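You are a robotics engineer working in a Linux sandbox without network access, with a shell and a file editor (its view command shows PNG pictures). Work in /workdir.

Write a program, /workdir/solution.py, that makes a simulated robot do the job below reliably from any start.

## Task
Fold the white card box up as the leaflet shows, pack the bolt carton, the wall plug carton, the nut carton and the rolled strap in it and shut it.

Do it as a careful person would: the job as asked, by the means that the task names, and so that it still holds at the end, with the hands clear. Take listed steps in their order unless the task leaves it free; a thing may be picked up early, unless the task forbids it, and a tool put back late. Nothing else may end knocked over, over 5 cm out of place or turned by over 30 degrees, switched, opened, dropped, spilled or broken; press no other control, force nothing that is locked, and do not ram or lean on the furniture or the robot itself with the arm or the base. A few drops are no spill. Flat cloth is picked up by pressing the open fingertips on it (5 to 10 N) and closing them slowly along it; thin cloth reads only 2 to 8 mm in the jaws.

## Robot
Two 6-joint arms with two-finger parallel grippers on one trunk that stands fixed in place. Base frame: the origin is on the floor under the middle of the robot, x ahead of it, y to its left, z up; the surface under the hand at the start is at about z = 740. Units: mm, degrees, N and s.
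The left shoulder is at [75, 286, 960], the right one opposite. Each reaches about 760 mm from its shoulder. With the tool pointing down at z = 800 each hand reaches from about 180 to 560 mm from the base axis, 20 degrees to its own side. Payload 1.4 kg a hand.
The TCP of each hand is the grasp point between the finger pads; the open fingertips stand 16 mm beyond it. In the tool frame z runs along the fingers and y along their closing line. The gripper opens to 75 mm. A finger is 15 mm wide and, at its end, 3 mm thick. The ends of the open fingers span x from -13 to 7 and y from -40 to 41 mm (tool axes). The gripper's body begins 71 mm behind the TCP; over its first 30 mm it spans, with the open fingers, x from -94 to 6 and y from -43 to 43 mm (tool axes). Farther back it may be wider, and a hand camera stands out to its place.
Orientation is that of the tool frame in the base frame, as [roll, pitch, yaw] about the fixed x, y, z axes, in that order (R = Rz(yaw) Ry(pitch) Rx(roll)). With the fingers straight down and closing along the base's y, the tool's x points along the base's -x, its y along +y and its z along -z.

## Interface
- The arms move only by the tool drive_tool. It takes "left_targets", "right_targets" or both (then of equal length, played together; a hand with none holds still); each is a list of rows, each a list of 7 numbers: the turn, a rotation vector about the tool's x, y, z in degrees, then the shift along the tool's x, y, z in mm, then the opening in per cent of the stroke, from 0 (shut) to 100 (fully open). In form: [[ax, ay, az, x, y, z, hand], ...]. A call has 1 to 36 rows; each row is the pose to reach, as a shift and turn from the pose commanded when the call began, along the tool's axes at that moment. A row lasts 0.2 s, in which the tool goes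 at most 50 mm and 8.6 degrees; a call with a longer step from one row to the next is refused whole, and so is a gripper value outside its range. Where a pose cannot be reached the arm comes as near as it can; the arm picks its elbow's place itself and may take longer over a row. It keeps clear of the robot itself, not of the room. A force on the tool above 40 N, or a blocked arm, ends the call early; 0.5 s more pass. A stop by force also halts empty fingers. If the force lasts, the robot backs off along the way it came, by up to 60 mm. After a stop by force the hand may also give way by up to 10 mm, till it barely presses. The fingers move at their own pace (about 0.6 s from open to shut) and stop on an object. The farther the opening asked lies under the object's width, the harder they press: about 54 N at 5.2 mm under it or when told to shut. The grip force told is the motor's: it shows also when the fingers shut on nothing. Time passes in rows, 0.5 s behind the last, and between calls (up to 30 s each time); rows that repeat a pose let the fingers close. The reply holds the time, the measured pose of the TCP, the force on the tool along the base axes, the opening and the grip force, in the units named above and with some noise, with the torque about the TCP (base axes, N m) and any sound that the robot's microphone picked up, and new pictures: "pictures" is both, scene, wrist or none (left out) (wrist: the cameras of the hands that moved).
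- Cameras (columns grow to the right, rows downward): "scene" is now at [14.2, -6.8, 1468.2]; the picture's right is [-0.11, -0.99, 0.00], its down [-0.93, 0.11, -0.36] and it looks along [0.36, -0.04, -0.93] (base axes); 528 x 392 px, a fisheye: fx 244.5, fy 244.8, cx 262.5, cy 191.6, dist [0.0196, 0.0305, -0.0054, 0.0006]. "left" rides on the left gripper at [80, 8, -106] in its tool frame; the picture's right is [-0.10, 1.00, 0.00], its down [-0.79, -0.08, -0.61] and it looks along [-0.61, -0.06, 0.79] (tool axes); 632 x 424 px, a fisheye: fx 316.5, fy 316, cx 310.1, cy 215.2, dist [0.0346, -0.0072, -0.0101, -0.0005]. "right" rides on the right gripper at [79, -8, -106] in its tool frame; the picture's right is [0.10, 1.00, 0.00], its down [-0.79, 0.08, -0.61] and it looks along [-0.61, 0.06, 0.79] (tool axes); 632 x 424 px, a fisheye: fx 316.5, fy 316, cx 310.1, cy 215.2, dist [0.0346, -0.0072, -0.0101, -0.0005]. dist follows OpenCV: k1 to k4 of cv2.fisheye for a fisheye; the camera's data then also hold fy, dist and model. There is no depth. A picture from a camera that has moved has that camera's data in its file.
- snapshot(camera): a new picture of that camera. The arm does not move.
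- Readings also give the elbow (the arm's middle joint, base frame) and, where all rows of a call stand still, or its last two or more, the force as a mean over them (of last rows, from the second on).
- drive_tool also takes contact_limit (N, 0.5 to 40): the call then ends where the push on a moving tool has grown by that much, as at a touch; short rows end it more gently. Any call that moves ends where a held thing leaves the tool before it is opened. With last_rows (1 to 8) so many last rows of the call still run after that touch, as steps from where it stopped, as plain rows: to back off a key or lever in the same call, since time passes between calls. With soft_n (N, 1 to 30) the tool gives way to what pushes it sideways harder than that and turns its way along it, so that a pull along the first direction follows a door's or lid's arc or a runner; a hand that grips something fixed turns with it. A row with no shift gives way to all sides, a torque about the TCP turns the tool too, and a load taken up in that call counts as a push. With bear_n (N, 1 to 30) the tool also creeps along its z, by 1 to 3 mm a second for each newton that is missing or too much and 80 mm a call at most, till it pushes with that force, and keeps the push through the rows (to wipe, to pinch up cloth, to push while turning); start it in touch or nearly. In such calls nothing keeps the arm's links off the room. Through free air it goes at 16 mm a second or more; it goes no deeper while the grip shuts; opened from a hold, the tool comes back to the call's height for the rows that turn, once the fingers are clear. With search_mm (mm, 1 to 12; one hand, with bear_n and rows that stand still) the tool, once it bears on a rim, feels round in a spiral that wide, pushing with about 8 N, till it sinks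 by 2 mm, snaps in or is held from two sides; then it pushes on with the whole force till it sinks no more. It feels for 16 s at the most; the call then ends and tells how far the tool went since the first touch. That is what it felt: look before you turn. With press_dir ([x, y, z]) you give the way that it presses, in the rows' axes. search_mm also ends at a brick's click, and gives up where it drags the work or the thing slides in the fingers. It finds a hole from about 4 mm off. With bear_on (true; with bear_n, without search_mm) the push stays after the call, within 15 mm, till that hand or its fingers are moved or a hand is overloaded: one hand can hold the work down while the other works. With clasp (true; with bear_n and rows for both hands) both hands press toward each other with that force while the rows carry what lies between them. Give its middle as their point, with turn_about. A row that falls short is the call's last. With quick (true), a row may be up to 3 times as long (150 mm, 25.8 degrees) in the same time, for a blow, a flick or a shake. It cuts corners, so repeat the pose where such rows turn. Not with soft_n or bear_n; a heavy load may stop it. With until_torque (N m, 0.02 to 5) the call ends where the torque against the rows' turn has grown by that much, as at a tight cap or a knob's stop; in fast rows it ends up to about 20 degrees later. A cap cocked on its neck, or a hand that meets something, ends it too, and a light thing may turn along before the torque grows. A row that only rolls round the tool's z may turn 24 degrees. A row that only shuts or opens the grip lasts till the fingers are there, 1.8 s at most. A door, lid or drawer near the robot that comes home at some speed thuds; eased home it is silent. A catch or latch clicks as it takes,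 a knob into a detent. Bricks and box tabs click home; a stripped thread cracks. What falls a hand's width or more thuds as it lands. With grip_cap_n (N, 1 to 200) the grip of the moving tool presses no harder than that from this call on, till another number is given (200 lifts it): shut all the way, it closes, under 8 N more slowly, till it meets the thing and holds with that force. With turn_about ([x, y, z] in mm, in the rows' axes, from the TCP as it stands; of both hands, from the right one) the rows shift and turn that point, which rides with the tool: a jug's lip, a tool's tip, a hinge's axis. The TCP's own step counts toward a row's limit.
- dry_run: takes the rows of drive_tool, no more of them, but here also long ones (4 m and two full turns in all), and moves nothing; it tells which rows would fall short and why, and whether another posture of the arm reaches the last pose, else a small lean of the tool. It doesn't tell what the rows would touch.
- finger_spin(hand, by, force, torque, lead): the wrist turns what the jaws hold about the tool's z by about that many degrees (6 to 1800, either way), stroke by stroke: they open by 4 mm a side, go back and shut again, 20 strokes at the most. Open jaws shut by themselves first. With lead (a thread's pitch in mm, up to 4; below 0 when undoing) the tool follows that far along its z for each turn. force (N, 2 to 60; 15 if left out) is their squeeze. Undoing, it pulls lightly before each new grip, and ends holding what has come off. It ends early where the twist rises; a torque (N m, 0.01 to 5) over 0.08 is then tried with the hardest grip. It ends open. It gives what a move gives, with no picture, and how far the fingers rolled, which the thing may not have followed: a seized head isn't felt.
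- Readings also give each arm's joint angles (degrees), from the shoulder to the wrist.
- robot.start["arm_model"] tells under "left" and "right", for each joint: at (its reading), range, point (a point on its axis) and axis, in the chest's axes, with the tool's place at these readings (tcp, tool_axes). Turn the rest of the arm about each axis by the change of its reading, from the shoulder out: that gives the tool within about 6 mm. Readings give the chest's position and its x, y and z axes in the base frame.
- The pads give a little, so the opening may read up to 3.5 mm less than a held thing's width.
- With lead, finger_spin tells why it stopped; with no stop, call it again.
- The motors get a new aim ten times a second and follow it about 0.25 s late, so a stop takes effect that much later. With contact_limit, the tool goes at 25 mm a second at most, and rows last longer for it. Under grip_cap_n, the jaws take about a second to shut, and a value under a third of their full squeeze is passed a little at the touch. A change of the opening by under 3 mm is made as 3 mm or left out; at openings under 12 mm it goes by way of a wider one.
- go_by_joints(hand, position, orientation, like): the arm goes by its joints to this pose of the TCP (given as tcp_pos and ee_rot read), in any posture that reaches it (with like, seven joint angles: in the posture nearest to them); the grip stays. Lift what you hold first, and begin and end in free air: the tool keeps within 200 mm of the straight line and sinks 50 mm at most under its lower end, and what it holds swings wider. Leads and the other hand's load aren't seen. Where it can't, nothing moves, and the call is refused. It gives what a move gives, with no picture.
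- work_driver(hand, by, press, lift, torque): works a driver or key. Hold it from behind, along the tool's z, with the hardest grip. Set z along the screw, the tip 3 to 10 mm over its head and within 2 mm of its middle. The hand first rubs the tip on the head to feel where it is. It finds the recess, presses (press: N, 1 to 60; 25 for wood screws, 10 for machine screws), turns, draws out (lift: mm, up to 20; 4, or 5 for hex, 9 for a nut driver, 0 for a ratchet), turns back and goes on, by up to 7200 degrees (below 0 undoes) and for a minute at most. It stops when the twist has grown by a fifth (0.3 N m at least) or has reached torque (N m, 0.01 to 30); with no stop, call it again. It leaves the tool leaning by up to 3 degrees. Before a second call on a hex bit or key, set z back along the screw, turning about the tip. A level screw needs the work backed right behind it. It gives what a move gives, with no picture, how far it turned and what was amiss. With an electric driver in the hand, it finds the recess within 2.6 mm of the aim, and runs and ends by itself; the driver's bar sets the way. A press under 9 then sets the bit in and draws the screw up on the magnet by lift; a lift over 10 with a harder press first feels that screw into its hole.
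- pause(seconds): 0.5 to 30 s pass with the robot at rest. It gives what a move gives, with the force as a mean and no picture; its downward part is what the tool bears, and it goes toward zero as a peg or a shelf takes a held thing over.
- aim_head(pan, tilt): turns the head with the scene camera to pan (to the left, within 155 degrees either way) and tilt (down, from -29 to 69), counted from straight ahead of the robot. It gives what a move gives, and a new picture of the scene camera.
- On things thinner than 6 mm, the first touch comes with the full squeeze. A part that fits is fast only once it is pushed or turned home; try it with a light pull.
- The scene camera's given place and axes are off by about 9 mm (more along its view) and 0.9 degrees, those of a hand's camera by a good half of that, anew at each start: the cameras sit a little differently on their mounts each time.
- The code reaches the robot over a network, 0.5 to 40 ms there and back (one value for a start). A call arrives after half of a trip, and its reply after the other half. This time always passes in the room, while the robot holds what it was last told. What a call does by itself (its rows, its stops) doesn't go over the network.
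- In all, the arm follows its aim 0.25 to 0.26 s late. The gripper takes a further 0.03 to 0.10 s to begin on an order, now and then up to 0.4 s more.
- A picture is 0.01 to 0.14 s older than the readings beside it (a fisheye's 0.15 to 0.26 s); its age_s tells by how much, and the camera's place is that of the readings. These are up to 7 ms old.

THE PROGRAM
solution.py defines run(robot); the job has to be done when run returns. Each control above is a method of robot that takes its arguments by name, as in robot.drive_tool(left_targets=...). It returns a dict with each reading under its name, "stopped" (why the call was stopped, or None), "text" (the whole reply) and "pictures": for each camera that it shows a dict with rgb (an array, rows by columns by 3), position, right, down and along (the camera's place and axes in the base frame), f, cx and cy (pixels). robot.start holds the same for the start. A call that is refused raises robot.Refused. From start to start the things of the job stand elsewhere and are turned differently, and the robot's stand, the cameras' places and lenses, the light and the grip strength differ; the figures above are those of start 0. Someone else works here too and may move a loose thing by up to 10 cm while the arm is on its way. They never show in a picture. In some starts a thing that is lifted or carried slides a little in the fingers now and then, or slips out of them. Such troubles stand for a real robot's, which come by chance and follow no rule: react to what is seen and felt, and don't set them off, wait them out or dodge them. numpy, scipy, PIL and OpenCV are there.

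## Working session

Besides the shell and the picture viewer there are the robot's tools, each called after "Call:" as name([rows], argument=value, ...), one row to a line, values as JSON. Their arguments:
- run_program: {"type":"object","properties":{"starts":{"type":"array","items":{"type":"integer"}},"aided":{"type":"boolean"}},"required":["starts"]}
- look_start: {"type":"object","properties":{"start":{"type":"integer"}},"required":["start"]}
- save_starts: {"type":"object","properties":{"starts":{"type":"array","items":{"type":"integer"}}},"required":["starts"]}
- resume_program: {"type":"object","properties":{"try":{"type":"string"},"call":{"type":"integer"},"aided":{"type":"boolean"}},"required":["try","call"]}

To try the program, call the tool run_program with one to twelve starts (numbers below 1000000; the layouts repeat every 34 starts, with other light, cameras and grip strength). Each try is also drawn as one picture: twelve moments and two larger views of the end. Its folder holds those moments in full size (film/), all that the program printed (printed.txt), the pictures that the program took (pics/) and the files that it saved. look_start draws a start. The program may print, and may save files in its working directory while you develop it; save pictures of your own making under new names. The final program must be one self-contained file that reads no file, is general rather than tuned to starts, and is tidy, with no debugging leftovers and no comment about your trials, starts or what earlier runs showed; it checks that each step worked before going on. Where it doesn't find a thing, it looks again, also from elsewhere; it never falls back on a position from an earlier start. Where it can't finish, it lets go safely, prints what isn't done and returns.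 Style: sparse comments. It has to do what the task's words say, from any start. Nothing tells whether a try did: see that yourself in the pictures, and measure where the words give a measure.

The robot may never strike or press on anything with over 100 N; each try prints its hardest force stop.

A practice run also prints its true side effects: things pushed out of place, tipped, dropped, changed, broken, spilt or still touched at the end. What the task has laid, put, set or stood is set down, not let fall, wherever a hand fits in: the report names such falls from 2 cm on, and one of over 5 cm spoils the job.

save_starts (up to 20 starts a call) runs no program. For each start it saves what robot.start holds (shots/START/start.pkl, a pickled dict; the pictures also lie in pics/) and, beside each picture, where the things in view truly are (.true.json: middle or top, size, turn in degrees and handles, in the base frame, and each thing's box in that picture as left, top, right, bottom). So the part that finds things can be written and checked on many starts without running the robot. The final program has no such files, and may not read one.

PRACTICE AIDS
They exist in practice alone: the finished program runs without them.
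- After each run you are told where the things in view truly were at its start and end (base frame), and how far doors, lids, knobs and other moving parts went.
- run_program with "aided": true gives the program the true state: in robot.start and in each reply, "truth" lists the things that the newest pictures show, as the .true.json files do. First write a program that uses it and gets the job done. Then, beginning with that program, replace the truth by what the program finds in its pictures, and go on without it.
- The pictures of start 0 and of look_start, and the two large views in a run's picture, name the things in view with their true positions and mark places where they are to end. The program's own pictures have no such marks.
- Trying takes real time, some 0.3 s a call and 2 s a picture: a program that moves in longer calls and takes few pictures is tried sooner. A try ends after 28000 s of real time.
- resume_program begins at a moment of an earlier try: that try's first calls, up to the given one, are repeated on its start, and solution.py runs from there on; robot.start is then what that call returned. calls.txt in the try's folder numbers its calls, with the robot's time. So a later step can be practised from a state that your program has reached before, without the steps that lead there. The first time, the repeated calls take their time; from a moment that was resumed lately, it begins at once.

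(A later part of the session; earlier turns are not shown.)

```bash
cd /workdir && cat src/a_base.py src/b_model.py src/c_arm.py
```

```text
"""Folds a flat card box, packs four fittings into it and shuts it.

A model of the folding blank is fitted to the edges in the cameras' pictures; the same fit gives the errors of the
arms' readings. Each step is checked by sight, feel or sound, and is repeated where it did not take.
"""
import contextlib
import itertools
import re

import numpy as np
import cv2
from scipy.ndimage import grey_dilation, map_coordinates
from scipy.spatial.distance import cdist
from scipy.spatial.transform import Rotation as Rot

HANDS = ('left', 'right')
DOWN = np.diag([-1.0, 1.0, -1.0])
ACROSS, ALONG, UP = np.eye(3)


class Failed(Exception):
    """A step could not be done."""


class Stopped(Failed):
    """A move ended early."""


def unit(v):
    v = np.asarray(v, float)
    return v / np.linalg.norm(v)


def rot(v):
    """Rotation matrix of a rotation vector in degrees."""
    return cv2.Rodrigues(np.radians(np.asarray(v, float)))[0]


def rotvec(R):
    return Rot.from_matrix(R[:3, :3]).as_rotvec(degrees=True)


def rx(a):
    return rot([a, 0, 0])


def rz(a):
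    return rot([0, 0, a])


def pose(p=(0, 0, 0), R=np.eye(3)):
    T = np.eye(4)
    T[:3, :3], T[:3, 3] = R, p
    return T


def inv(T):
    return pose(-T[:3, :3].T @ T[:3, 3], T[:3, :3].T)


def apply(T, p):
    return np.asarray(p, float) @ T[:3, :3].T + T[:3, 3]


def turn(point, axis, angle):
    R = rot(np.asarray(axis, float) * angle)
    return pose(point - R @ point, R)


def blend(A, B, t):
    return pose(A[:3, 3] + t * (B[:3, 3] - A[:3, 3]), A[:3, :3] @ rot(t * rotvec(A[:3, :3].T @ B[:3, :3])))


def apart(A, B):
    """Distance and angle between two poses."""
    return np.linalg.norm(B[:3, 3] - A[:3, 3]), np.linalg.norm(rotvec(A[:3, :3].T @ B[:3, :3]))


def yaw_of(T):
    return azimuth(T[:, 0])


def azimuth(v):
    return np.degrees(np.arctan2(v[1], v[0]))


def read_pose(r, h):
    return pose(r[h + '_tcp_pos'], Rot.from_euler('xyz', r[h + '_ee_rot'], degrees=True).as_matrix())


class Chain:
    """Kinematics of one arm in the base frame."""

    def __init__(self, start, h):
        m = start['arm_model'][h]
        k = [i for i, r in enumerate(m['range']) if r[1] > r[0]]
        self.k = k
        chest = np.round(np.array(start['chest position']) / 10) * 10
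        self.at = np.array(m['at'])[k]
        self.lo, self.hi = np.array(m['range'])[k].T
        self.point = np.array(m['point'])[k] + chest
        self.axis = np.array([unit(a) for a in np.array(m['axis'])[k]])
        self.tool = pose(m['tcp'] + chest, Rot.from_matrix(np.array(m['tool_axes']).T).as_matrix())

    def fk(self, q):
        T, pts, axes = np.eye(4), [], []
        for p, a, d in zip(self.point, self.axis, q - self.at):
            pts.append(apply(T, p))
            axes.append(T[:3, :3] @ a)
            T = T @ turn(p, a, d)
        return T @ self.tool, np.array(pts), np.array(axes)

    def ik(self, goal, q, steps=40):
        q = np.array(q, float)
        for _ in range(steps):
            T, pts, axes = self.fk(q)
            e = np.r_[goal[:3, 3] - T[:3, 3], 3 * rotvec(goal[:3, :3] @ T[:3, :3].T)]
            if np.abs(e).max() < 0.05:
                break
            J = np.vstack([np.radians(np.cross(axes, T[:3, 3] - pts)).T, 3 * axes.T])
            dq = np.linalg.solve(J.T @ J + 0.01 * np.eye(6), J.T @ e)
            q = np.clip(q + dq * min(1, 25 / np.abs(dq).max()), self.lo, self.hi)
        return q, np.linalg.norm(e)


class Camera:
    """Fisheye camera; T is its pose in whatever frame the points are given in."""

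    def __init__(self, pic):
        self.rgb = pic['rgb']
        self.f = np.array([pic['f'], pic.get('fy', pic['f'])])
        self.c = np.array([pic['cx'], pic['cy']])
        self.k = np.array(pic.get('dist', [0, 0, 0, 0]), float)
        R = np.array([pic['right'], pic['down'], pic['along']], float).T
        self.T = pose(pic['position'], Rot.from_matrix(R).as_matrix())

    def warp(self, t):
        t2 = t * t
        return t * (1 + t2 * (self.k[0] + t2 * (self.k[1] + t2 * (self.k[2] + t2 * self.k[3]))))

    def pixel(self, q):
        r = np.hypot(q[..., 0], q[..., 1]) + 1e-9
        t = np.minimum(np.arctan2(r, q[..., 2]), 1.5)
        return q[..., :2] * (self.warp(t) / r)[..., None] * self.f + self.c

    def project(self, p):
        return self.pixel(apply(inv(self.T), p))


# The blank, in its own frame: origin under the middle of the floor, x across, y toward the lid.
CARD = 3.0


def mirrored(half):
    return half + [(-x, y) for x, y in half[::-1]]


def make_panels():
    """name: (parent, point on the crease, crease axis, outline)"""
    p = {'floor': (None, (0, 0), (1, 0), mirrored([(101.5, -76.5), (101.5, 76.5)])),
         'wall': ('floor', (0, -76.6), (-1, 0), mirrored([(98, -129.6), (98, -76.6)])),
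         'top': ('wall', (0, -129.6), (-1, 0), mirrored([(98, -136.3), (98, -129.6)])),
         'inner': ('top', (0, -136.3), (-1, 0), mirrored([(40, -187.5), (41, -190), (73, -190), (74, -187.5),
                                                          (96, -187.5), (98, -136.3)])),
         'back': ('floor', (0, 76.6), (1, 0), mirrored([(98, 76.6), (98, 129.9)])),
         'lid': ('back', (0, 129.9), (1, 0), mirrored([(97, 129.9), (97, 273)])),
         'flap': ('lid', (0, 273), (1, 0), mirrored([(93, 273), (81, 318)]))}
    for s, end in ((-1, 'near'), (1, 'far')):
        def shape(points, t=1):
            points = [(s * x, t * y) for x, y in points]
            return points[::s * t]
        p[end + ' side'] = ('floor', (s * 101.5, 0), (0, -s),
                            shape([(101.5, -74), (154.5, -74), (154.5, 74), (101.5, 74)]))
        for t, which in ((-1, 'front'), (1, 'back')):
            p[f'{end} {which} ear'] = (end + ' side', (0, t * 73.2), (t, 0),
                                       shape([(104, 73.2), (153, 73.2), (153, 113), (143, 132), (104, 132)], t))
        p[end + ' wing'] = ('lid', (s * 97, 0), (0, -s),
                            shape([(97, 135), (110, 139), (122, 150), (133, 166), (142, 186), (142, 249), (97, 266)]))
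    return {k: (parent, np.r_[at, CARD / 2], np.r_[axis, 0.0], np.array(outline, float))
            for k, (parent, at, axis, outline) in p.items()}


PANELS = make_panels()


def unfold(frame, angles):
    """Pose of each panel: it takes points of the flat blank to where they now are."""
    poses = {}
    for name, (parent, at, axis, _) in PANELS.items():
        poses[name] = frame if parent is None else poses[parent] @ turn(at, axis, angles.get(name, 0))
    return poses


def outline_distance(outline, p):
    """Distance of plane points from a polygon, negative inside."""
    a, d = outline, np.roll(outline, -1, 0) - outline
    w = p[:, None] - a
    t = np.clip((w * d).sum(2) / (d * d).sum(1), 0, 1)
    gap = np.linalg.norm(w - t[..., None] * d, axis=2).min(1)
    spans = (w[..., 1] >= 0) != (w[..., 1] >= d[:, 1])
    beyond = (w[..., 0] * d[:, 1] - w[..., 1] * d[:, 0]) * d[:, 1] < 0
    return np.where((spans & beyond).sum(1) % 2, -gap, gap)


def beads(capsules):
    """Rows of x, y, z, radius along capsules."""
    return np.vstack([np.c_[np.linspace(a, b, n), np.linspace(*np.broadcast_to(r, 2), n)]
                      for a, b, r in capsules for n in [int(np.linalg.norm(np.subtract(b, a)) / np.min(r) / 0.8) + 2]])


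def hand_beads(T, opening):
    parts = [((x, -32, z), (x, 32, z), 12) for x in (-84, -64, -44, -24, -5) for z in (-82, -93)]
    parts += [((-44, 0, -110), (-44, 0, -150), 31), ((-10, 0, -112), (75, 0, -122), 11),
              ((88, -6, -118), (88, 6, -118), 20)]
    for s in (-1, 1):
        for z, back in zip((14, 8, 1, -7, -16, -26, -37, -48, -60), (-5, -10, -15, -20, -25, -32, -42, -55, -80)):
            r = 1.5 + 0.125 * (16 - z)
            y = s * (opening / 2 + r)
            parts.append(((7 - r, y, z), (back + r, y, z), r))
    hand = beads(parts)
    return np.c_[apply(T, hand[:, :3]), hand[:, 3]]


def arm_beads(chain, q, opening):
    """Spheres that fill the arm and the hand, in the base frame."""
    T, p, axis = chain.fk(q)
    along = rot(13.7 * axis[2]) @ unit(p[3] - p[2])
    knee = p[3] - 195 * along
    arm = beads([(p[0], p[1], 45), (p[1], p[2], 34), (p[2], knee, 46), (knee, p[3], 28), (p[2], p[3], 28),
                 (p[3] - 6 * axis[3], p[3] + 6 * axis[3], 35), (p[3], p[4], 30),
                 (p[4] - 45 * axis[4], p[4] + 35 * axis[4], 35)])
    return np.vstack([arm, hand_beads(T, opening)])


def bead_gap(a, b):
    return (cdist(a[:, :3], b[:, :3]) - a[:, 3:] - b[:, 3]).min()


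def plate_gap(balls):
    """Clearance from the plate that carries the arms."""
    b = balls[balls[:, 3] < 40]
    return (np.hypot(np.maximum(b[:, 0] - 160, 0), np.maximum(b[:, 2] - 860, 0)) - b[:, 3]).min()


def block_gap(balls, blocks):
    """Least clearance from things on the bench, each given by its outline and its top."""
    return min([(np.hypot(np.maximum(outline_distance(outline, balls[:, :2]), 0), np.maximum(balls[:, 2] - top, 0))
                 - balls[:, 3]).min() for outline, top in blocks], default=999)


def card_gaps(balls, poses):
    """Least clearance between the spheres and each panel."""
    gaps = {}
    for name, T in poses.items():
        p = apply(inv(T), balls[:, :3])
        side = np.maximum(outline_distance(PANELS[name][3], p[:, :2]), 0)
        gaps[name] = (np.hypot(side, np.maximum(np.abs(p[:, 2] - CARD / 2) - CARD / 2, 0)) - balls[:, 3]).min()
    return gaps


def touching(poses, name, point, R, opening=0, tip=(0, 0, 16)):
    """Tool pose with the tip at a panel's point, backed off its outer face until the hand just touches it."""
    out = -poses[name][:3, 2]
    T = pose(apply(poses[name], point) + 70 * out - R @ tip, R)
    for _ in range(12):
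        T[:3, 3] -= out * card_gaps(hand_beads(T, opening), {name: poses[name]})[name]
    return T


def rectangle(length, width):
    return np.array([(1, -1, 0), (1, 1, 0), (-1, 1, 0), (-1, -1, 0)]) * [length / 2, width / 2, 0]


ITEM_HEIGHT, BOARD_HEIGHT, BENCH_DEPTH = 22, 12, 510
BOARD = rectangle(190, 280)
# name: (outline, width in the jaws, place on the box's floor)
ITEMS = {'bolt carton': (rectangle(112, 36), 36, (-22, -26)),
         'wall plug carton': (rectangle(75, 40), 40, (-42, 30)),
         'nut carton': (rectangle(55, 40), 40, (24, 30)),
         'rolled strap': (np.array([rz(a) @ [24, 0, 0] for a in range(0, 360, 20)]), 48, (57, -24))}


# The arms

TIP = np.array([0.0, 0.0, 16.0])
STROKE = 75.0
SOFT = np.array([0.19, 0.19, 0.19, 2.3, 3.0, 5.7])  # give of the motors, degrees per N m
FLEX = np.array([0.1, 0.08, 0.05, 0.6, 0.6, 0.8])  # give beyond the motors, which no reading shows
DRAG = np.array([0.1, 0.38, 0.33, 0.5, 0.5, 0.4])  # lag from friction, degrees
PLAY = np.array([0.11, 0.08, 0.03, 0.1, 0.1, 0.12])


def aim(lean, heading, camera):
    """Tool axes: leaning from straight down toward heading, with the camera's side toward the azimuth `camera`."""
    return rot(rz(heading) @ [0, -lean, 0]) @ rz(camera - 180) @ DOWN


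def place(p, R, point=TIP):
    """Tool pose that puts its `point` at p."""
    return pose(np.asarray(p, float) - R @ point, R)


class Arm:
    """One arm. Poses given to it are true ones; `zero` holds the errors of its joint readings."""

    def __init__(self, job, h):
        self.job, self.h = job, h
        self.chain = Chain(job.now, h)
        self.zero = np.zeros(6)
        self.opening = min(STROKE, job.now[h + '_opening'])
        self.point, self.adrift, self.recovering = TIP, False, False
        self.resync()
        self.seen_at = self.aimed

    def resync(self):
        self.cmd, self.push, self.drag = read_pose(self.job.now, self.h), np.zeros(3), np.zeros(6)
        self.aimed = self.joints

    def set_zero(self, zero):
        self.aimed, self.zero = self.aimed + zero - self.zero, zero

    @property
    def other(self):
        return self.job.arms[self.h == 'left']

    @property
    def busy(self):
        return self.push.any() or self.gap > self.opening + 2

    @property
    def readings(self):
        return np.array(self.job.now[self.h + '_joint angles'])[self.chain.k]

    @property
    def joints(self):
        return self.readings + self.sag(self.readings, self.push, self.point)[0]

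    @property
    def tool(self):
        return self.chain.fk(self.joints)[0]

    @property
    def goal(self):
        return self.chain.fk(self.aimed)[0]

    @property
    def force(self):
        return np.array(self.job.now[self.h + '_wrist_force'])

    @property
    def gap(self):
        return self.job.now[self.h + '_opening']

    def beads(self):
        return arm_beads(self.chain, self.joints, self.gap)

    def sag(self, q, push, point):
        """How far the joints lie from their readings, and the torque that the push takes."""
        T, pts, axes = self.chain.fk(q)
        weight = np.cross(axes, apply(T, [-20, 0, -110]) - pts)[:, 2] * -0.008
        torque = np.cross(axes, apply(T, point) - pts) @ push / 1000
        return self.zero + FLEX * (weight - torque) - PLAY * self.drag / DRAG, torque

    def solve(self, T):
        """Joint angles for a pose, or None."""
        x, y = T[:2, 3] - self.chain.point[0, :2]
        swing = np.degrees(np.arctan2(y, x)) * np.sign(self.chain.axis[0, 2])
        for roll in (0, 80, -80):
            q, miss = self.chain.ik(T, [swing, 40, 90, 40, 90, roll], 60)
            if miss < 0.5:
                return q

    def reach(self, T):
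        q = self.solve(T)
        if q is None:
            raise Failed(f'the {self.h} arm cannot reach {T[:3, 3].round()}')
        return q

    def rows(self, path, openings, forces, point, step):
        """Commands that lead through the poses, allowing for the joints' give and friction."""
        rows, q, drag = [], self.aimed, self.drag
        was = self.goal, self.opening, self.push
        for now in zip(path, openings, forces):
            n = int(np.divide(apart(was[0], now[0]), [step, 7]).max()) + 1
            for t in np.arange(1, n + 1) / n:
                T, gap, F = blend(was[0], now[0], t), was[1] + t * (now[1] - was[1]), was[2] + t * (now[2] - was[2])
                before, (q, miss) = q, self.chain.ik(T, q)
                if miss > 6:
                    self.drag = drag
                    raise Failed(f'the {self.h} arm cannot reach {T[:3, 3].round()}')
                self.drag = np.clip(self.drag + 4 * (q - before), -DRAG, DRAG)
                sag, torque = self.sag(q, F, point)
                command = np.clip(q - sag + SOFT * torque + self.drag, self.chain.lo, self.chain.hi)
                rows.append((self.chain.fk(command)[0], gap))
            was = now
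        self.aimed = q
        return rows

    def move(self, path, opening=None, force=(0, 0, 0), point=TIP, step=35, still=0, **limits):
        """Drives through the poses, leaning on the joints so as to push with `force` at `point` there."""
        path = path if isinstance(path, list) else [path]
        if np.ndim(opening) == 0 and opening is not None:
            self.opening = opening
        openings = np.broadcast_to(self.opening if opening is None else opening, len(path))
        forces = np.broadcast_to(np.asarray(force, float), (len(path), 3))
        rows = self.rows(path, openings, forces, point, step)
        self.push, self.point = forces[-1], point
        self.send(rows + rows[-1:] * still, **limits)

    def play(self, plan, **options):
        """Moves through rows of pose, opening and force."""
        poses, openings, forces = zip(*plan)
        self.move(list(poses), openings, forces, **{'step': 14, **options})

    def grip(self, opening, still=3):
        self.move(self.goal, opening, self.push, self.point, still=still)

    def lift(self, height):
        """Eases off and rises."""
        self.move([self.goal, pose(height * UP) @ self.goal], point=self.point, step=25, still=1)

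    def send(self, rows, **limits):
        """Plays commanded poses. A stop lets both arms go slack, so the other one is set to work again."""
        while rows:
            part, last = [], self.cmd
            for G, gap in rows:
                n = int(np.divide(apart(last, G), [48, 8.3]).max()) + 1
                part += [(blend(last, G, (i + 1) / n), gap) for i in range(n)]
                last = G
            part, rows = part[:36], part[36:]
            targets = [[*rotvec(E), *E[:3, 3], float(np.clip(100 * gap / STROKE, 0, 100))]
                       for G, gap in part for E in [inv(self.cmd) @ G]]
            reply = self.job.call('drive_tool', **{self.h + '_targets': targets}, **limits)
            self.cmd, self.opening = part[-1]
            short = 'out of reach' in reply['text']
            if reply['stopped'] or short:
                self.cmd, self.adrift = read_pose(reply, self.h), True
            if reply['stopped']:
                other = self.other
                held, other.cmd, other.adrift = other.cmd, read_pose(reply, other.h), True
                if other.busy and not self.recovering:
                    other.recovering = True
                    try:
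                        other.send([(held, other.opening)] * 2)
                    finally:
                        other.recovering = False
                row = re.search(r'row (\d+)', reply['stopped'])
                if self.job.carried or 'held thing' not in reply['stopped'] or not row:
                    self.resync()
                    raise Stopped(f"the {self.h} arm was {reply['stopped']}")
                rows = part[int(row[1]) - 1:] + rows
            elif short and not rows:
                self.aimed = self.joints

    def verify(self):
        """A free arm that lies far from its command has been stopped between two calls."""
        shift, angle = apart(self.cmd, read_pose(self.job.now, self.h))
        if not self.busy and (shift > 22 or angle > 4):
            self.resync()
            self.adrift = True

    def anchor(self):
        """After a stop the commanded pose is only roughly known; this sets it anew."""
        if self.adrift:
            self.adrift = False
            angles = Rot.from_matrix(self.cmd[:3, :3]).as_euler('xyz', degrees=True)
            try:
                self.job.call('go_by_joints', hand=self.h, position=self.cmd[:3, 3].tolist(),
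                              orientation=angles.tolist(), like=list(self.job.now[self.h + '_joint angles']))
            except self.job.robot.Refused:
                self.adrift = True
```

```bash
cd /workdir && sed -n 1,400p src/f_steps.py
```

```text
# Getting ready

def find_edge(view, bench):
    """Where the bench's front edge lies: the first line across at which the wood gives way to something darker."""
    x, y = np.meshgrid(np.arange(460, 120, -3.0), np.arange(-450, 600, 10.0), indexing='ij')
    uv = view.project(np.stack([x, y, bench + 0 * x], -1))
    level, wood = np.log(sample(view.rgb[..., 0] + 10.0, uv, 255)), sample(view.likeness('wood'), uv, 0) > 0
    drops = ((level[:-6] - level[6:] > 0.18) & wood[:-6]).mean(1)
    first = np.argmax(drops > min(0.28, 0.55 * drops.max()))
    return x[first + 3 + drops[first:first + 6].argmax(), 0]


def survey(job):
    """Finds the blank, the board with the fittings and the bench's edge."""
    for arm in job.arms:
        job.park(arm)
    for pan, tilt in ((0, 60), (25, 66), (-25, 66), (0, 45)):
        job.call('aim_head', pan=pan, tilt=tilt)
        job.wait(0.5)
        view, belief = job.view('scene'), job.belief.copy()
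        belief['box'] = 430, 150, 0
        job.search(belief, view, 300, np.arange(-180, 180, 6))
        belief.loosen('box', [15, 15, 1])
        if belief.fit([view])[1] > 0.5:
            job.belief = belief
            return take_stock(job)
    raise Failed('the flat box is nowhere to be seen')


def take_stock(job):
    view, bench = job.view('scene'), job.belief['bench']
    score, board = view.find('board', [BOARD], [480, -120, bench + BOARD_HEIGHT], 330, 6, np.arange(0, 180, 6), 18)
    if score < 0.25:
        raise Failed('the board with the fittings is nowhere to be seen')
    job.board, job.edge = board, find_edge(view, bench)
    for name in ITEMS:
        job.spot(name, view, job.board[:3, 3], 150)


def calibrate(job, arm, poses):
    """Looks at the blank from several sides, to learn the errors of the arm's readings and of its camera."""
    for p, lean, heading, camera in poses:
        T = job.at(p, aim(lean, heading, camera))
        if ease(arm, [T]) > 0:
            job.travel(arm, T, STROKE)
            job.belief.fit_fingers(job.view(arm.h))
            job.look(arm.h, stray=0.2)


def ease(arm, path):
    """Least margin that the arm has along a path."""
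    q, worst = arm.solve(path[0]), 99
    for T in path:
        if q is None:
            return -99
        q, miss = arm.chain.ik(T, q)
        worst = min(worst, (q - arm.chain.lo).min(), (arm.chain.hi - q).min(), q[2] - 35, 99 - 99 * miss,
                    plate_gap(arm_beads(arm.chain, q, 40)) - 6)
    return worst


def outward(job, arm, p):
    """Heading from the shoulder to a point, in the box's frame, and how far that is."""
    way = p[:2] - arm.chain.point[0, :2]
    return azimuth(way) - yaw_of(job.frame), np.linalg.norm(way)


def hold(job, arm, p, R, force, opening=0, against=(0, 0, 0)):
    """Presses the fingertips on the flat card, braced against a push that is to come."""
    if arm.busy:
        arm.lift(20)
    job.approach(arm, lambda: job.at([*p, 20], R), opening)
    forces = [k * k * job.along(against) - k * force * UP for k in (0.1, 0.3, 0.5, 0.7, 0.82, 0.92, 1)]
    arm.move([job.at([*p, CARD], R)] * len(forces), force=forces, step=8)
    job.wait(0.5)


def clear_of_board(job, outlines, x, y, yaw):
    """The first place from y on where the outlines, given in the box's frame, lie clear of the board."""
    points = np.vstack([np.linspace(o[:, :2], np.roll(o[:, :2], 1, 0), 12).reshape(-1, 2) for o in outlines])
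    while outline_distance(apply(job.board, BOARD)[:, :2], points @ rz(yaw)[:2, :2].T + [x, y]).min() < 20:
        y += 4
    return x, y, yaw


def drag_blank(job, within, near_work=False):
    """Slides the blank to where both arms can work on it: clear of the leaflet or, for near work, of the robot."""
    left = job.left
    room = [p[3] for p in PANELS.values()] + [rectangle(70, 40) + [-20, -185, 0]]
    x = np.clip(386, job.edge + 45, None if near_work else job.edge + 155)
    goal = pose([*clear_of_board(job, room, x, 245, 0)[:2], job.belief['bench']])
    # Far to the left the right arm has little reach to spare.
    limits = iter(np.clip(286 - goal[1, 3], 9, within) * np.array([1, 1, 1.2, 1.5, 2, 2.5, 3]))

    def there():
        limit = next(limits)
        return np.linalg.norm(job.frame[:2, 3] - goal[:2, 3]) < limit and abs(yaw_of(job.frame)) < 0.3 * limit

    def drag(_):
        heading, far = outward(job, left, job.frame[:3, 3])
        hold(job, left, [0, 0], aim(np.interp(far, [400, 560], [0, 28]), heading / 2, 180 + heading / 2), 14, STROKE)
        start, end = left.goal, goal @ inv(job.frame) @ left.goal
        # The blank turns only while it slides, so a short way gets a detour.
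        short = apart(start, end)[0] < 50 and abs(yaw_of(job.frame)) > 2
        end = turn(end[:3, 3], UP, np.clip(-0.4 * yaw_of(job.frame), -3, 3)) @ end
        for T in [pose(50 * ALONG) @ blend(start, end, 0.8)] * int(short) + [end]:
            left.move([left.goal, T], force=6.5 * unit(T[:3, 3] - left.goal[:3, 3]) - 14 * UP, step=14, still=1)
        job.belief.reset('box', [*goal[:2, 3], 0], [9, 9, 4])
        left.move(end, force=-14 * UP)
        left.lift(90)

    def check():
        job.look('left', 'scene')
        return there()
    if not there():
        if job.right.busy:
            job.right.lift(20)
        job.park(job.right)
        job.insist('the box could not be brought within reach', left, drag, check, 6)


def prepare(job):
    heading, _ = outward(job, job.left, job.frame[:3, 3])
    calibrate(job, job.left, [((-50, 40, 160), 10, heading, 180), ((-60, 40, 80), 10, heading, 120),
                              ((-40, 80, 80), 35, heading, 200), ((-40, 120, 90), 20, heading - 40, 250)])
    drag_blank(job, 10, True)
    calibrate(job, job.left, [((100, 0, 70), 8, 180, 90), ((0, 30, 70), 35, -90, 180), ((-90, 0, 70), 8, 0, 90),
                              ((0, 170, 80), 45, -30, 240)])
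    job.park(job.left)
    calibrate(job, job.right, [((-30, -170, 160), 20, 70, 180), ((-60, -130, 70), 40, 20, 180),
                               ((-60, -150, 70), 25, 55, 250), ((-30, -110, 80), 50, 75, 165),
                               ((-70, -150, 70), 16, 90, 180)])
    job.park(job.right)
    job.look('scene', stray=0.2)
    take_stock(job)


# The sides and their ears

def radial(s, angle):
    return np.array([s * np.cos(np.radians(angle)), 0, np.sin(np.radians(angle))])


def lower_tip(R, opening=STROKE):
    """The open fingertip that is nearer to the bench."""
    return np.array([0, -np.sign(R[2, 1]) * opening / 2, 16])


def catch(job, arm, edge, inward, R, push, attempt):
    """Sets a fingertip on the bench beside a flat panel. Gives the plan that presses it to the panel's edge and
    starts to rise, so that friction takes the edge along."""
    tip, depth = lower_tip(R), (-4, -6, -3, -8)[attempt % 4]
    beside = np.r_[(edge - (7 + 2 * (attempt % 3)) * inward)[:2], 0]
    job.approach(arm, lambda: job.at(beside + 16 * UP, R, tip), STROKE)
    arm.move(job.at(beside + depth * UP, R, tip), step=9, point=tip, still=1)
    rows = [(depth, f) for f in (3, 6, 9)] + [(z, np.interp(z, [0, 6], [10, push])) for z in np.r_[depth:3, 4, 6]]
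    return [(job.at([*edge[:2], z], R, tip), STROKE, job.along(f * inward + max(z, 0) / 4 * UP)) for z, f in rows]


def lift_side(job, arm, s, hinge, attempt):
    out, R, push = s * ACROSS, aim(6, 90 + 90 * s, 90), 16 + min(attempt, 3)
    tip = lower_tip(R)

    def at(angle, clear=0):
        return job.at(hinge + 53 * radial(s, angle) - 2 * UP + clear * out, R, tip)

    def force(angle):
        return job.along(min(angle / 2.6, 5) * radial(s, angle + 90)
                         - np.interp(angle, [28, 48], [push, 8]) * radial(s, 0.8 * angle))
    plan = catch(job, arm, hinge + 53 * out, -out, R, push, attempt)
    arm.play(plan + [(at(t), STROKE, force(t)) for t in range(10, 47, 3)], step=8, point=tip, still=2)
    clear = job.at(hinge + 53 * radial(s, 28) + 12 * out + 40 * UP, aim(-s * 5, 180, 90), tip)
    arm.move([at(40, 3), at(28, 8), at(28, 12), clear], point=tip, still=2)


def bend_side(job, arm, s, hinge, start, most):
    """Pushes a raised side over, well past upright, since it springs back."""
    out, R = s * ACROSS, aim(8, 90 + 90 * s, 90)
    low = min(16, 53 * np.sin(np.radians(start)))

    def opening(angle):
        return np.interp(angle, [70, 120], [STROKE, 25])

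    def tip(angle):
        return np.array([0, np.sign(R[:, 1] @ out) * opening(angle) / 2, 16])

    def at(angle, shift=0):
        at_edge = 53 * radial(s, angle) - R[:, 2] * low / R[2, 2]
        on_face = 37 * radial(s, angle) + 1.5 * radial(s, angle - 90)
        return job.at(hinge + at_edge + np.clip((angle - 65) / 20, 0, 1) * (on_face - at_edge) + shift, R, tip(angle))

    def force(angle):
        return job.along(-3 * np.clip((80 - angle) / 55, 0, 1) * radial(s, angle / 2)
                         + np.interp(angle, [25, 50, 135, 150], [0, 3, 3, 6]) * radial(s, angle + 90))
    job.travel(arm, at(start, 9 * out + (low + 8) * UP), opening(start))
    angles = np.r_[np.linspace(start, 136, int((136 - start) / 7) + 2), np.linspace(138, most, 7)]
    arm.play([(at(start, 9 * out), opening(start), np.zeros(3))] + [(at(t), opening(t), force(t)) for t in angles],
             step=9, point=tip(most), still=2)
    job.wait(5)
    arm.play([(at(t), opening(t), np.zeros(3)) for t in (120, 100, 80, 74)], step=35, still=1)
    arm.move(pose(60 * UP) @ arm.goal, still=2)


def fold_sides(job):
    left, right = job.arms
    for s, name in ((-1, 'near side'), (1, 'far side')):
        def act(attempt):
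            if job.angles[name] < 14:
                holder = ([4, 0], aim(48, 54, 147), 21.5) if s > 0 else ([5, -50], aim(54, 77, 170), 25)
                hold(job, right, *holder, against=6 * s * ACROSS)
                lift_side(job, left, s, np.array([s * 101.5, 15 + 15 * s, CARD / 2]), attempt)
            else:
                hold(job, right, [-5, -57], aim(54, 77, 170), 22)
                bend_side(job, left, s, np.array([s * 101.5, 5 + 5 * s, CARD / 2]), job.angles[name], 150 + attempt)

        def check():
            job.look('left', unknown={name: (0, 50 if job.angles[name] < 14 else 90)})
            return job.angles[name] > 76
        if job.angles[name] <= 76:
            drag_blank(job, 12 if s > 0 and job.edge < 230 else 16, s < 0)
            job.travel(left, job.at([s * 130, 30 + 30 * s, 100], aim(0, 0, 90)), STROKE)
            job.insist(f'the {name} is not folded up', left, act, check, 8)
    job.travel(left, job.at([100, 90, 110], aim(0, 0, 120)), 36)
    right.lift(20)


def fold_ear(job, arm, s, t, side, ear, most=152):
    x, z = s * t * ALONG, -s * ACROSS
    grasp = place([s * 134, t * (106 if s < 0 else 118), CARD / 2], np.array([x, np.cross(z, x), z]).T)

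    def at(angle, back=0, upright=None):
        angles = {side: upright or (job.angles[side] + 87) / 2, ear: angle}
        return unfold(job.frame, angles)[ear] @ grasp @ pose([0, 0, -back])
    job.approach(arm, lambda: at(job.angles[ear], 32), 36, loose={side: 2, ear: 2})
    start = job.angles[ear]
    arm.move(at(start), still=1)
    arm.grip(0)
    arm.move([pose(-1.5 * UP) @ at(a, 0, 86) for a in np.linspace(start, most, 29)], still=2)
    job.wait(4)
    arm.move([at(a) for a in np.linspace(most, 88, 10)])
    arm.grip(30)
    arm.move([at(88, 48), at(88, 52) @ pose([0, -30 * t, 0])], still=2)


def fold_ears(job):
    left = job.left
    drag_blank(job, 30)
    for R in (aim(lean, 75, 165) for lean in (48, 44, 40, 36)):
        if block_gap(hand_beads(job.at([10, -174, CARD], R), 0), job.blocks()) > 4:
            break
    hold(job, job.right, [10, -174], R, 22)
    for s, end in ((1, 'far'), (-1, 'near')):
        for t, which in ((1, 'back'), (-1, 'front')):
            side, ear = f'{end} side', f'{end} {which} ear'

            def check():
                job.look('left', unknown={ear: (0, 90)}, loose={side: 3})
                return job.angles[ear] > 78
            if job.angles[ear] <= 78:
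                job.insist(f'the {ear} is not folded in', left, lambda _: fold_ear(job, left, s, t, side, ear), check)
    job.right.lift(20)


# The double front wall

FRONT = -15  # where along the wall the right hand works


def on_front(wall, top, inner, r, panel='inner'):
    """Point on the outer face of the wall or the inner wall, r from that panel's crease."""
    poses = unfold(np.eye(4), dict(wall=wall, top=top, inner=inner))
    return apply(poses[panel], PANELS[panel][1] * [0, 1, 0] - r * ALONG)


def lift_front(job, arm, attempt, push=14, rise=77):
    R = aim(16, 90, 180)
    tip = lower_tip(R)

    def at(height, clear=0):
        v = -187.5 + 1.25 * (111 - np.sqrt(111 ** 2 - height ** 2)) - clear
        return job.at([-20, v, height], aim(16 + 8 * height / rise, 90, 180), tip)
    plan = catch(job, arm, np.array([-20, -187.5, 0]), ALONG, R, push, attempt)
    plan += [(at(h), STROKE, job.along([0, np.interp(h, [40, rise], [push, 5]), 2])) for h in range(14, rise + 1, 7)]
    arm.play(plan, step=9, point=tip, still=5)
    arm.move([at(0.7 * rise, 8), at(0.5 * rise, 25), at(0.6 * rise, 30)], point=tip, still=2)


def crease_top(job, arm, pin):
    """Bends the inner wall up while the other hand pins the outer wall."""
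    plan = []
    for angle in np.linspace(28, 104, 12):
        lean = np.interp(angle, [30, 70], [46, 52])
        p = on_front(0, angle - 8, 8, 51) + 12 * rx(-max(angle, 104 - lean)) @ ALONG + FRONT * ACROSS
        force = np.interp(angle, [28, 53], [1, 3.5]) * rx(-angle) @ UP + ALONG
        plan.append((job.at(p, rx(lean) @ aim(0, 0, 180), [0, 3, 16]), 0, job.along(force)))
    under = plan[0][0]
    job.travel(arm, pose(job.along([0, -25, 12])) @ under, 0)
    arm.move([pose(job.along([0, -12, 0])) @ under, under], step=14, still=1)
    R = aim(35, -90, 180)
    pin.lift(20)
    pin.move([job.at([-22, -40, 35], R), job.at([-22, -105, 28], R)])
    pin.move([job.at([-22, -107, CARD], R)] * 3, force=np.outer([0.1, 0.5, 1], -18 * UP), step=6)
    try:
        arm.play(plan, still=1)
        job.wait(3)
        arm.play([(T, 0, np.zeros(3)) for T, _, _ in plan[:0:-2]])
        arm.move(pose(job.along([0, -35, 15])) @ arm.goal)
    finally:
        pin.move([pin.goal, job.at([-22, -100, 25], R), job.at([-20, -40, 35], R)])


def roll_plan(job, wall, top, inner):
    """Closed fingers raise the wall; then they open, one bears on the wall and the other curls the inner wall over."""
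    plan = []

    def add(p, lean, gap, corner, push, down):
        R = rx(lean) @ aim(42 * np.clip((52 - lean) / 35, 0, 1) * (gap > 0), 0, 180)
        tip = [5 * np.clip((52 - lean) / 10, 0, 1) * (gap > 0), gap / 2 + corner, 16]
        plan.append((job.at(p + FRONT * ACROSS, R, tip), gap, job.along([0, push, -down])))
    for angle in np.linspace(wall, 86, 11):
        lean, force = np.interp(angle, [30, 70], [48, 52]), np.interp(angle, [wall, max(wall + 9, 45)], [1, 3.5])
        p, down = on_front(angle, 0, 0, 52.9, 'wall'), rx(-max(angle, 104 - lean)) @ ALONG
        p = p + down * min(9, (p[2] - 2.5) / -down[2], 3 + (angle - wall) / 7 + wall / 3)
        add(p, lean, 0, 3, force * np.sin(np.radians(angle)) + 2, -force * np.cos(np.radians(angle)) * (angle > wall))
    add(on_front(85, 0, 0, 52, 'wall'), 52, 8, 3, 2, 0)
    # wall, top, inner, place on the inner wall, push, press
    keys = np.array([(84, top, inner, -4, 2, 0), (82, top + 9, inner + 3, 14, 2, 1),
                     (82, top + 16, inner + 6, 32, 2, 2), (82, 85, max(16, inner + 8), 35, 2, 3),
                     (86, 88, max(46, inner + 12), 36, 2, 4), (90, 82, 78, 37, 2, 3), (90, 88, 92, 37, 1, 1)], float)
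    for j, (a, b) in enumerate(zip(keys, keys[1:])):
        n = int(max(np.abs(b - a)[:3].max(), (b - a)[:3].sum(), (b - a)[3] * 1.3) / 7) + 1
        for t in np.arange(j > 0, n + 1) / n:
            wall, top, inner, r, push, down = a + t * (b - a)
            p, behind = on_front(wall, top, inner, r), on_front(wall, 0, 0, 42, 'wall')
            lean = np.clip(np.degrees(np.arctan2(*(p - behind)[:0:-1])), 2, 52)
            corner = np.interp(wall + top + inner + lean, [170, 190], [3, 0])
            gap = (p - (behind if lean > 2.1 else on_front(wall, 0, 0, 52.9, 'wall'))) @ rx(lean) @ ALONG - corner
            add(p, lean, gap, corner, push, down)
    return plan


def roll_front(job, arm):
    plan = roll_plan(job, *(max(job.angles[name], 0) for name in ('wall', 'top', 'inner')))
    job.travel(arm, pose(job.along([0, -40, 12])) @ plan[0][0], 0)
    arm.move(pose(job.along([0, -12, 0])) @ plan[0][0])
    # The fingers stay a little open until they are down, or they would seize the wall too high.
    slack = [max(0, 24 - gap) * (k > len(plan) - 6) for k, (_, gap, _) in enumerate(plan)]
    arm.play([(pose(job.along(s / 2 * ALONG)) @ T, gap + s, F) for (T, gap, F), s in zip(plan, slack)], still=3)
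    # The tabs scrape on the floor; lifting the pinched wall lets them slide to their slots.
    for rise in (3, 6, 9, 12):
        arm.move(pose(rise * UP) @ plan[-1][0], 6, still=2)
        if arm.gap < 12:
            break
    arm.move(plan[-1][0], force=-2 * UP)


def lock_tabs(job, arm, pincher, attempt):
    """Presses on the top of the pinched wall, so that the tabs drop into their slots as the pinch opens."""
    R, spot = aim(8, 180, 90), np.array([68, -72.5 + (0, 3, -3)[attempt % 3], 57])
    clicks = job.clicks
    for name, angle in (('wall', 89.5), ('top', 74), ('inner', 105)):
        job.belief.reset(name, angle, 1)
    if arm.busy:
        arm.lift(20)
    job.approach(arm, lambda: job.at(spot + 22 * UP, R), 0, stray=2, loose={'near side': 3, 'far side': 3})
    arm.move([job.at(spot, R)] * 2, force=[-3 * UP, -8 * UP], step=8, still=1)
    for force in (8, 14, 20):
        arm.move(arm.goal, force=-force * UP)
        pincher.grip(16 if job.clicks == clicks else 30, 4)
        if job.clicks > clicks:
            break
        pincher.grip(3)
    pincher.grip(30)
    arm.move([arm.goal] * 2, force=[-14 * UP, -20 * UP], still=3)
    arm.lift(50)


def fold_front(job):
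    left, right = job.arms

    def pin_floor():
        if not left.busy:
            hold(job, left, [-15, 22], aim(22, -90, 180), 23, against=-4 * ALONG)

    def start(attempt):
        pin_floor()
        if job.angles['wall'] < 9 and job.angles['top'] < 30:
            lift_front(job, right, attempt)
        else:
            crease_top(job, right, left)

    def started():
        job.look('right', unknown={'wall': (0, 28), 'top': (0, 60)}, loose={'inner': 2})
        return job.angles['top'] > 35

    def roll(attempt):
        if job.angles['top'] + job.angles['inner'] > 160:
            take_wall(job, right, FRONT, 42)
```

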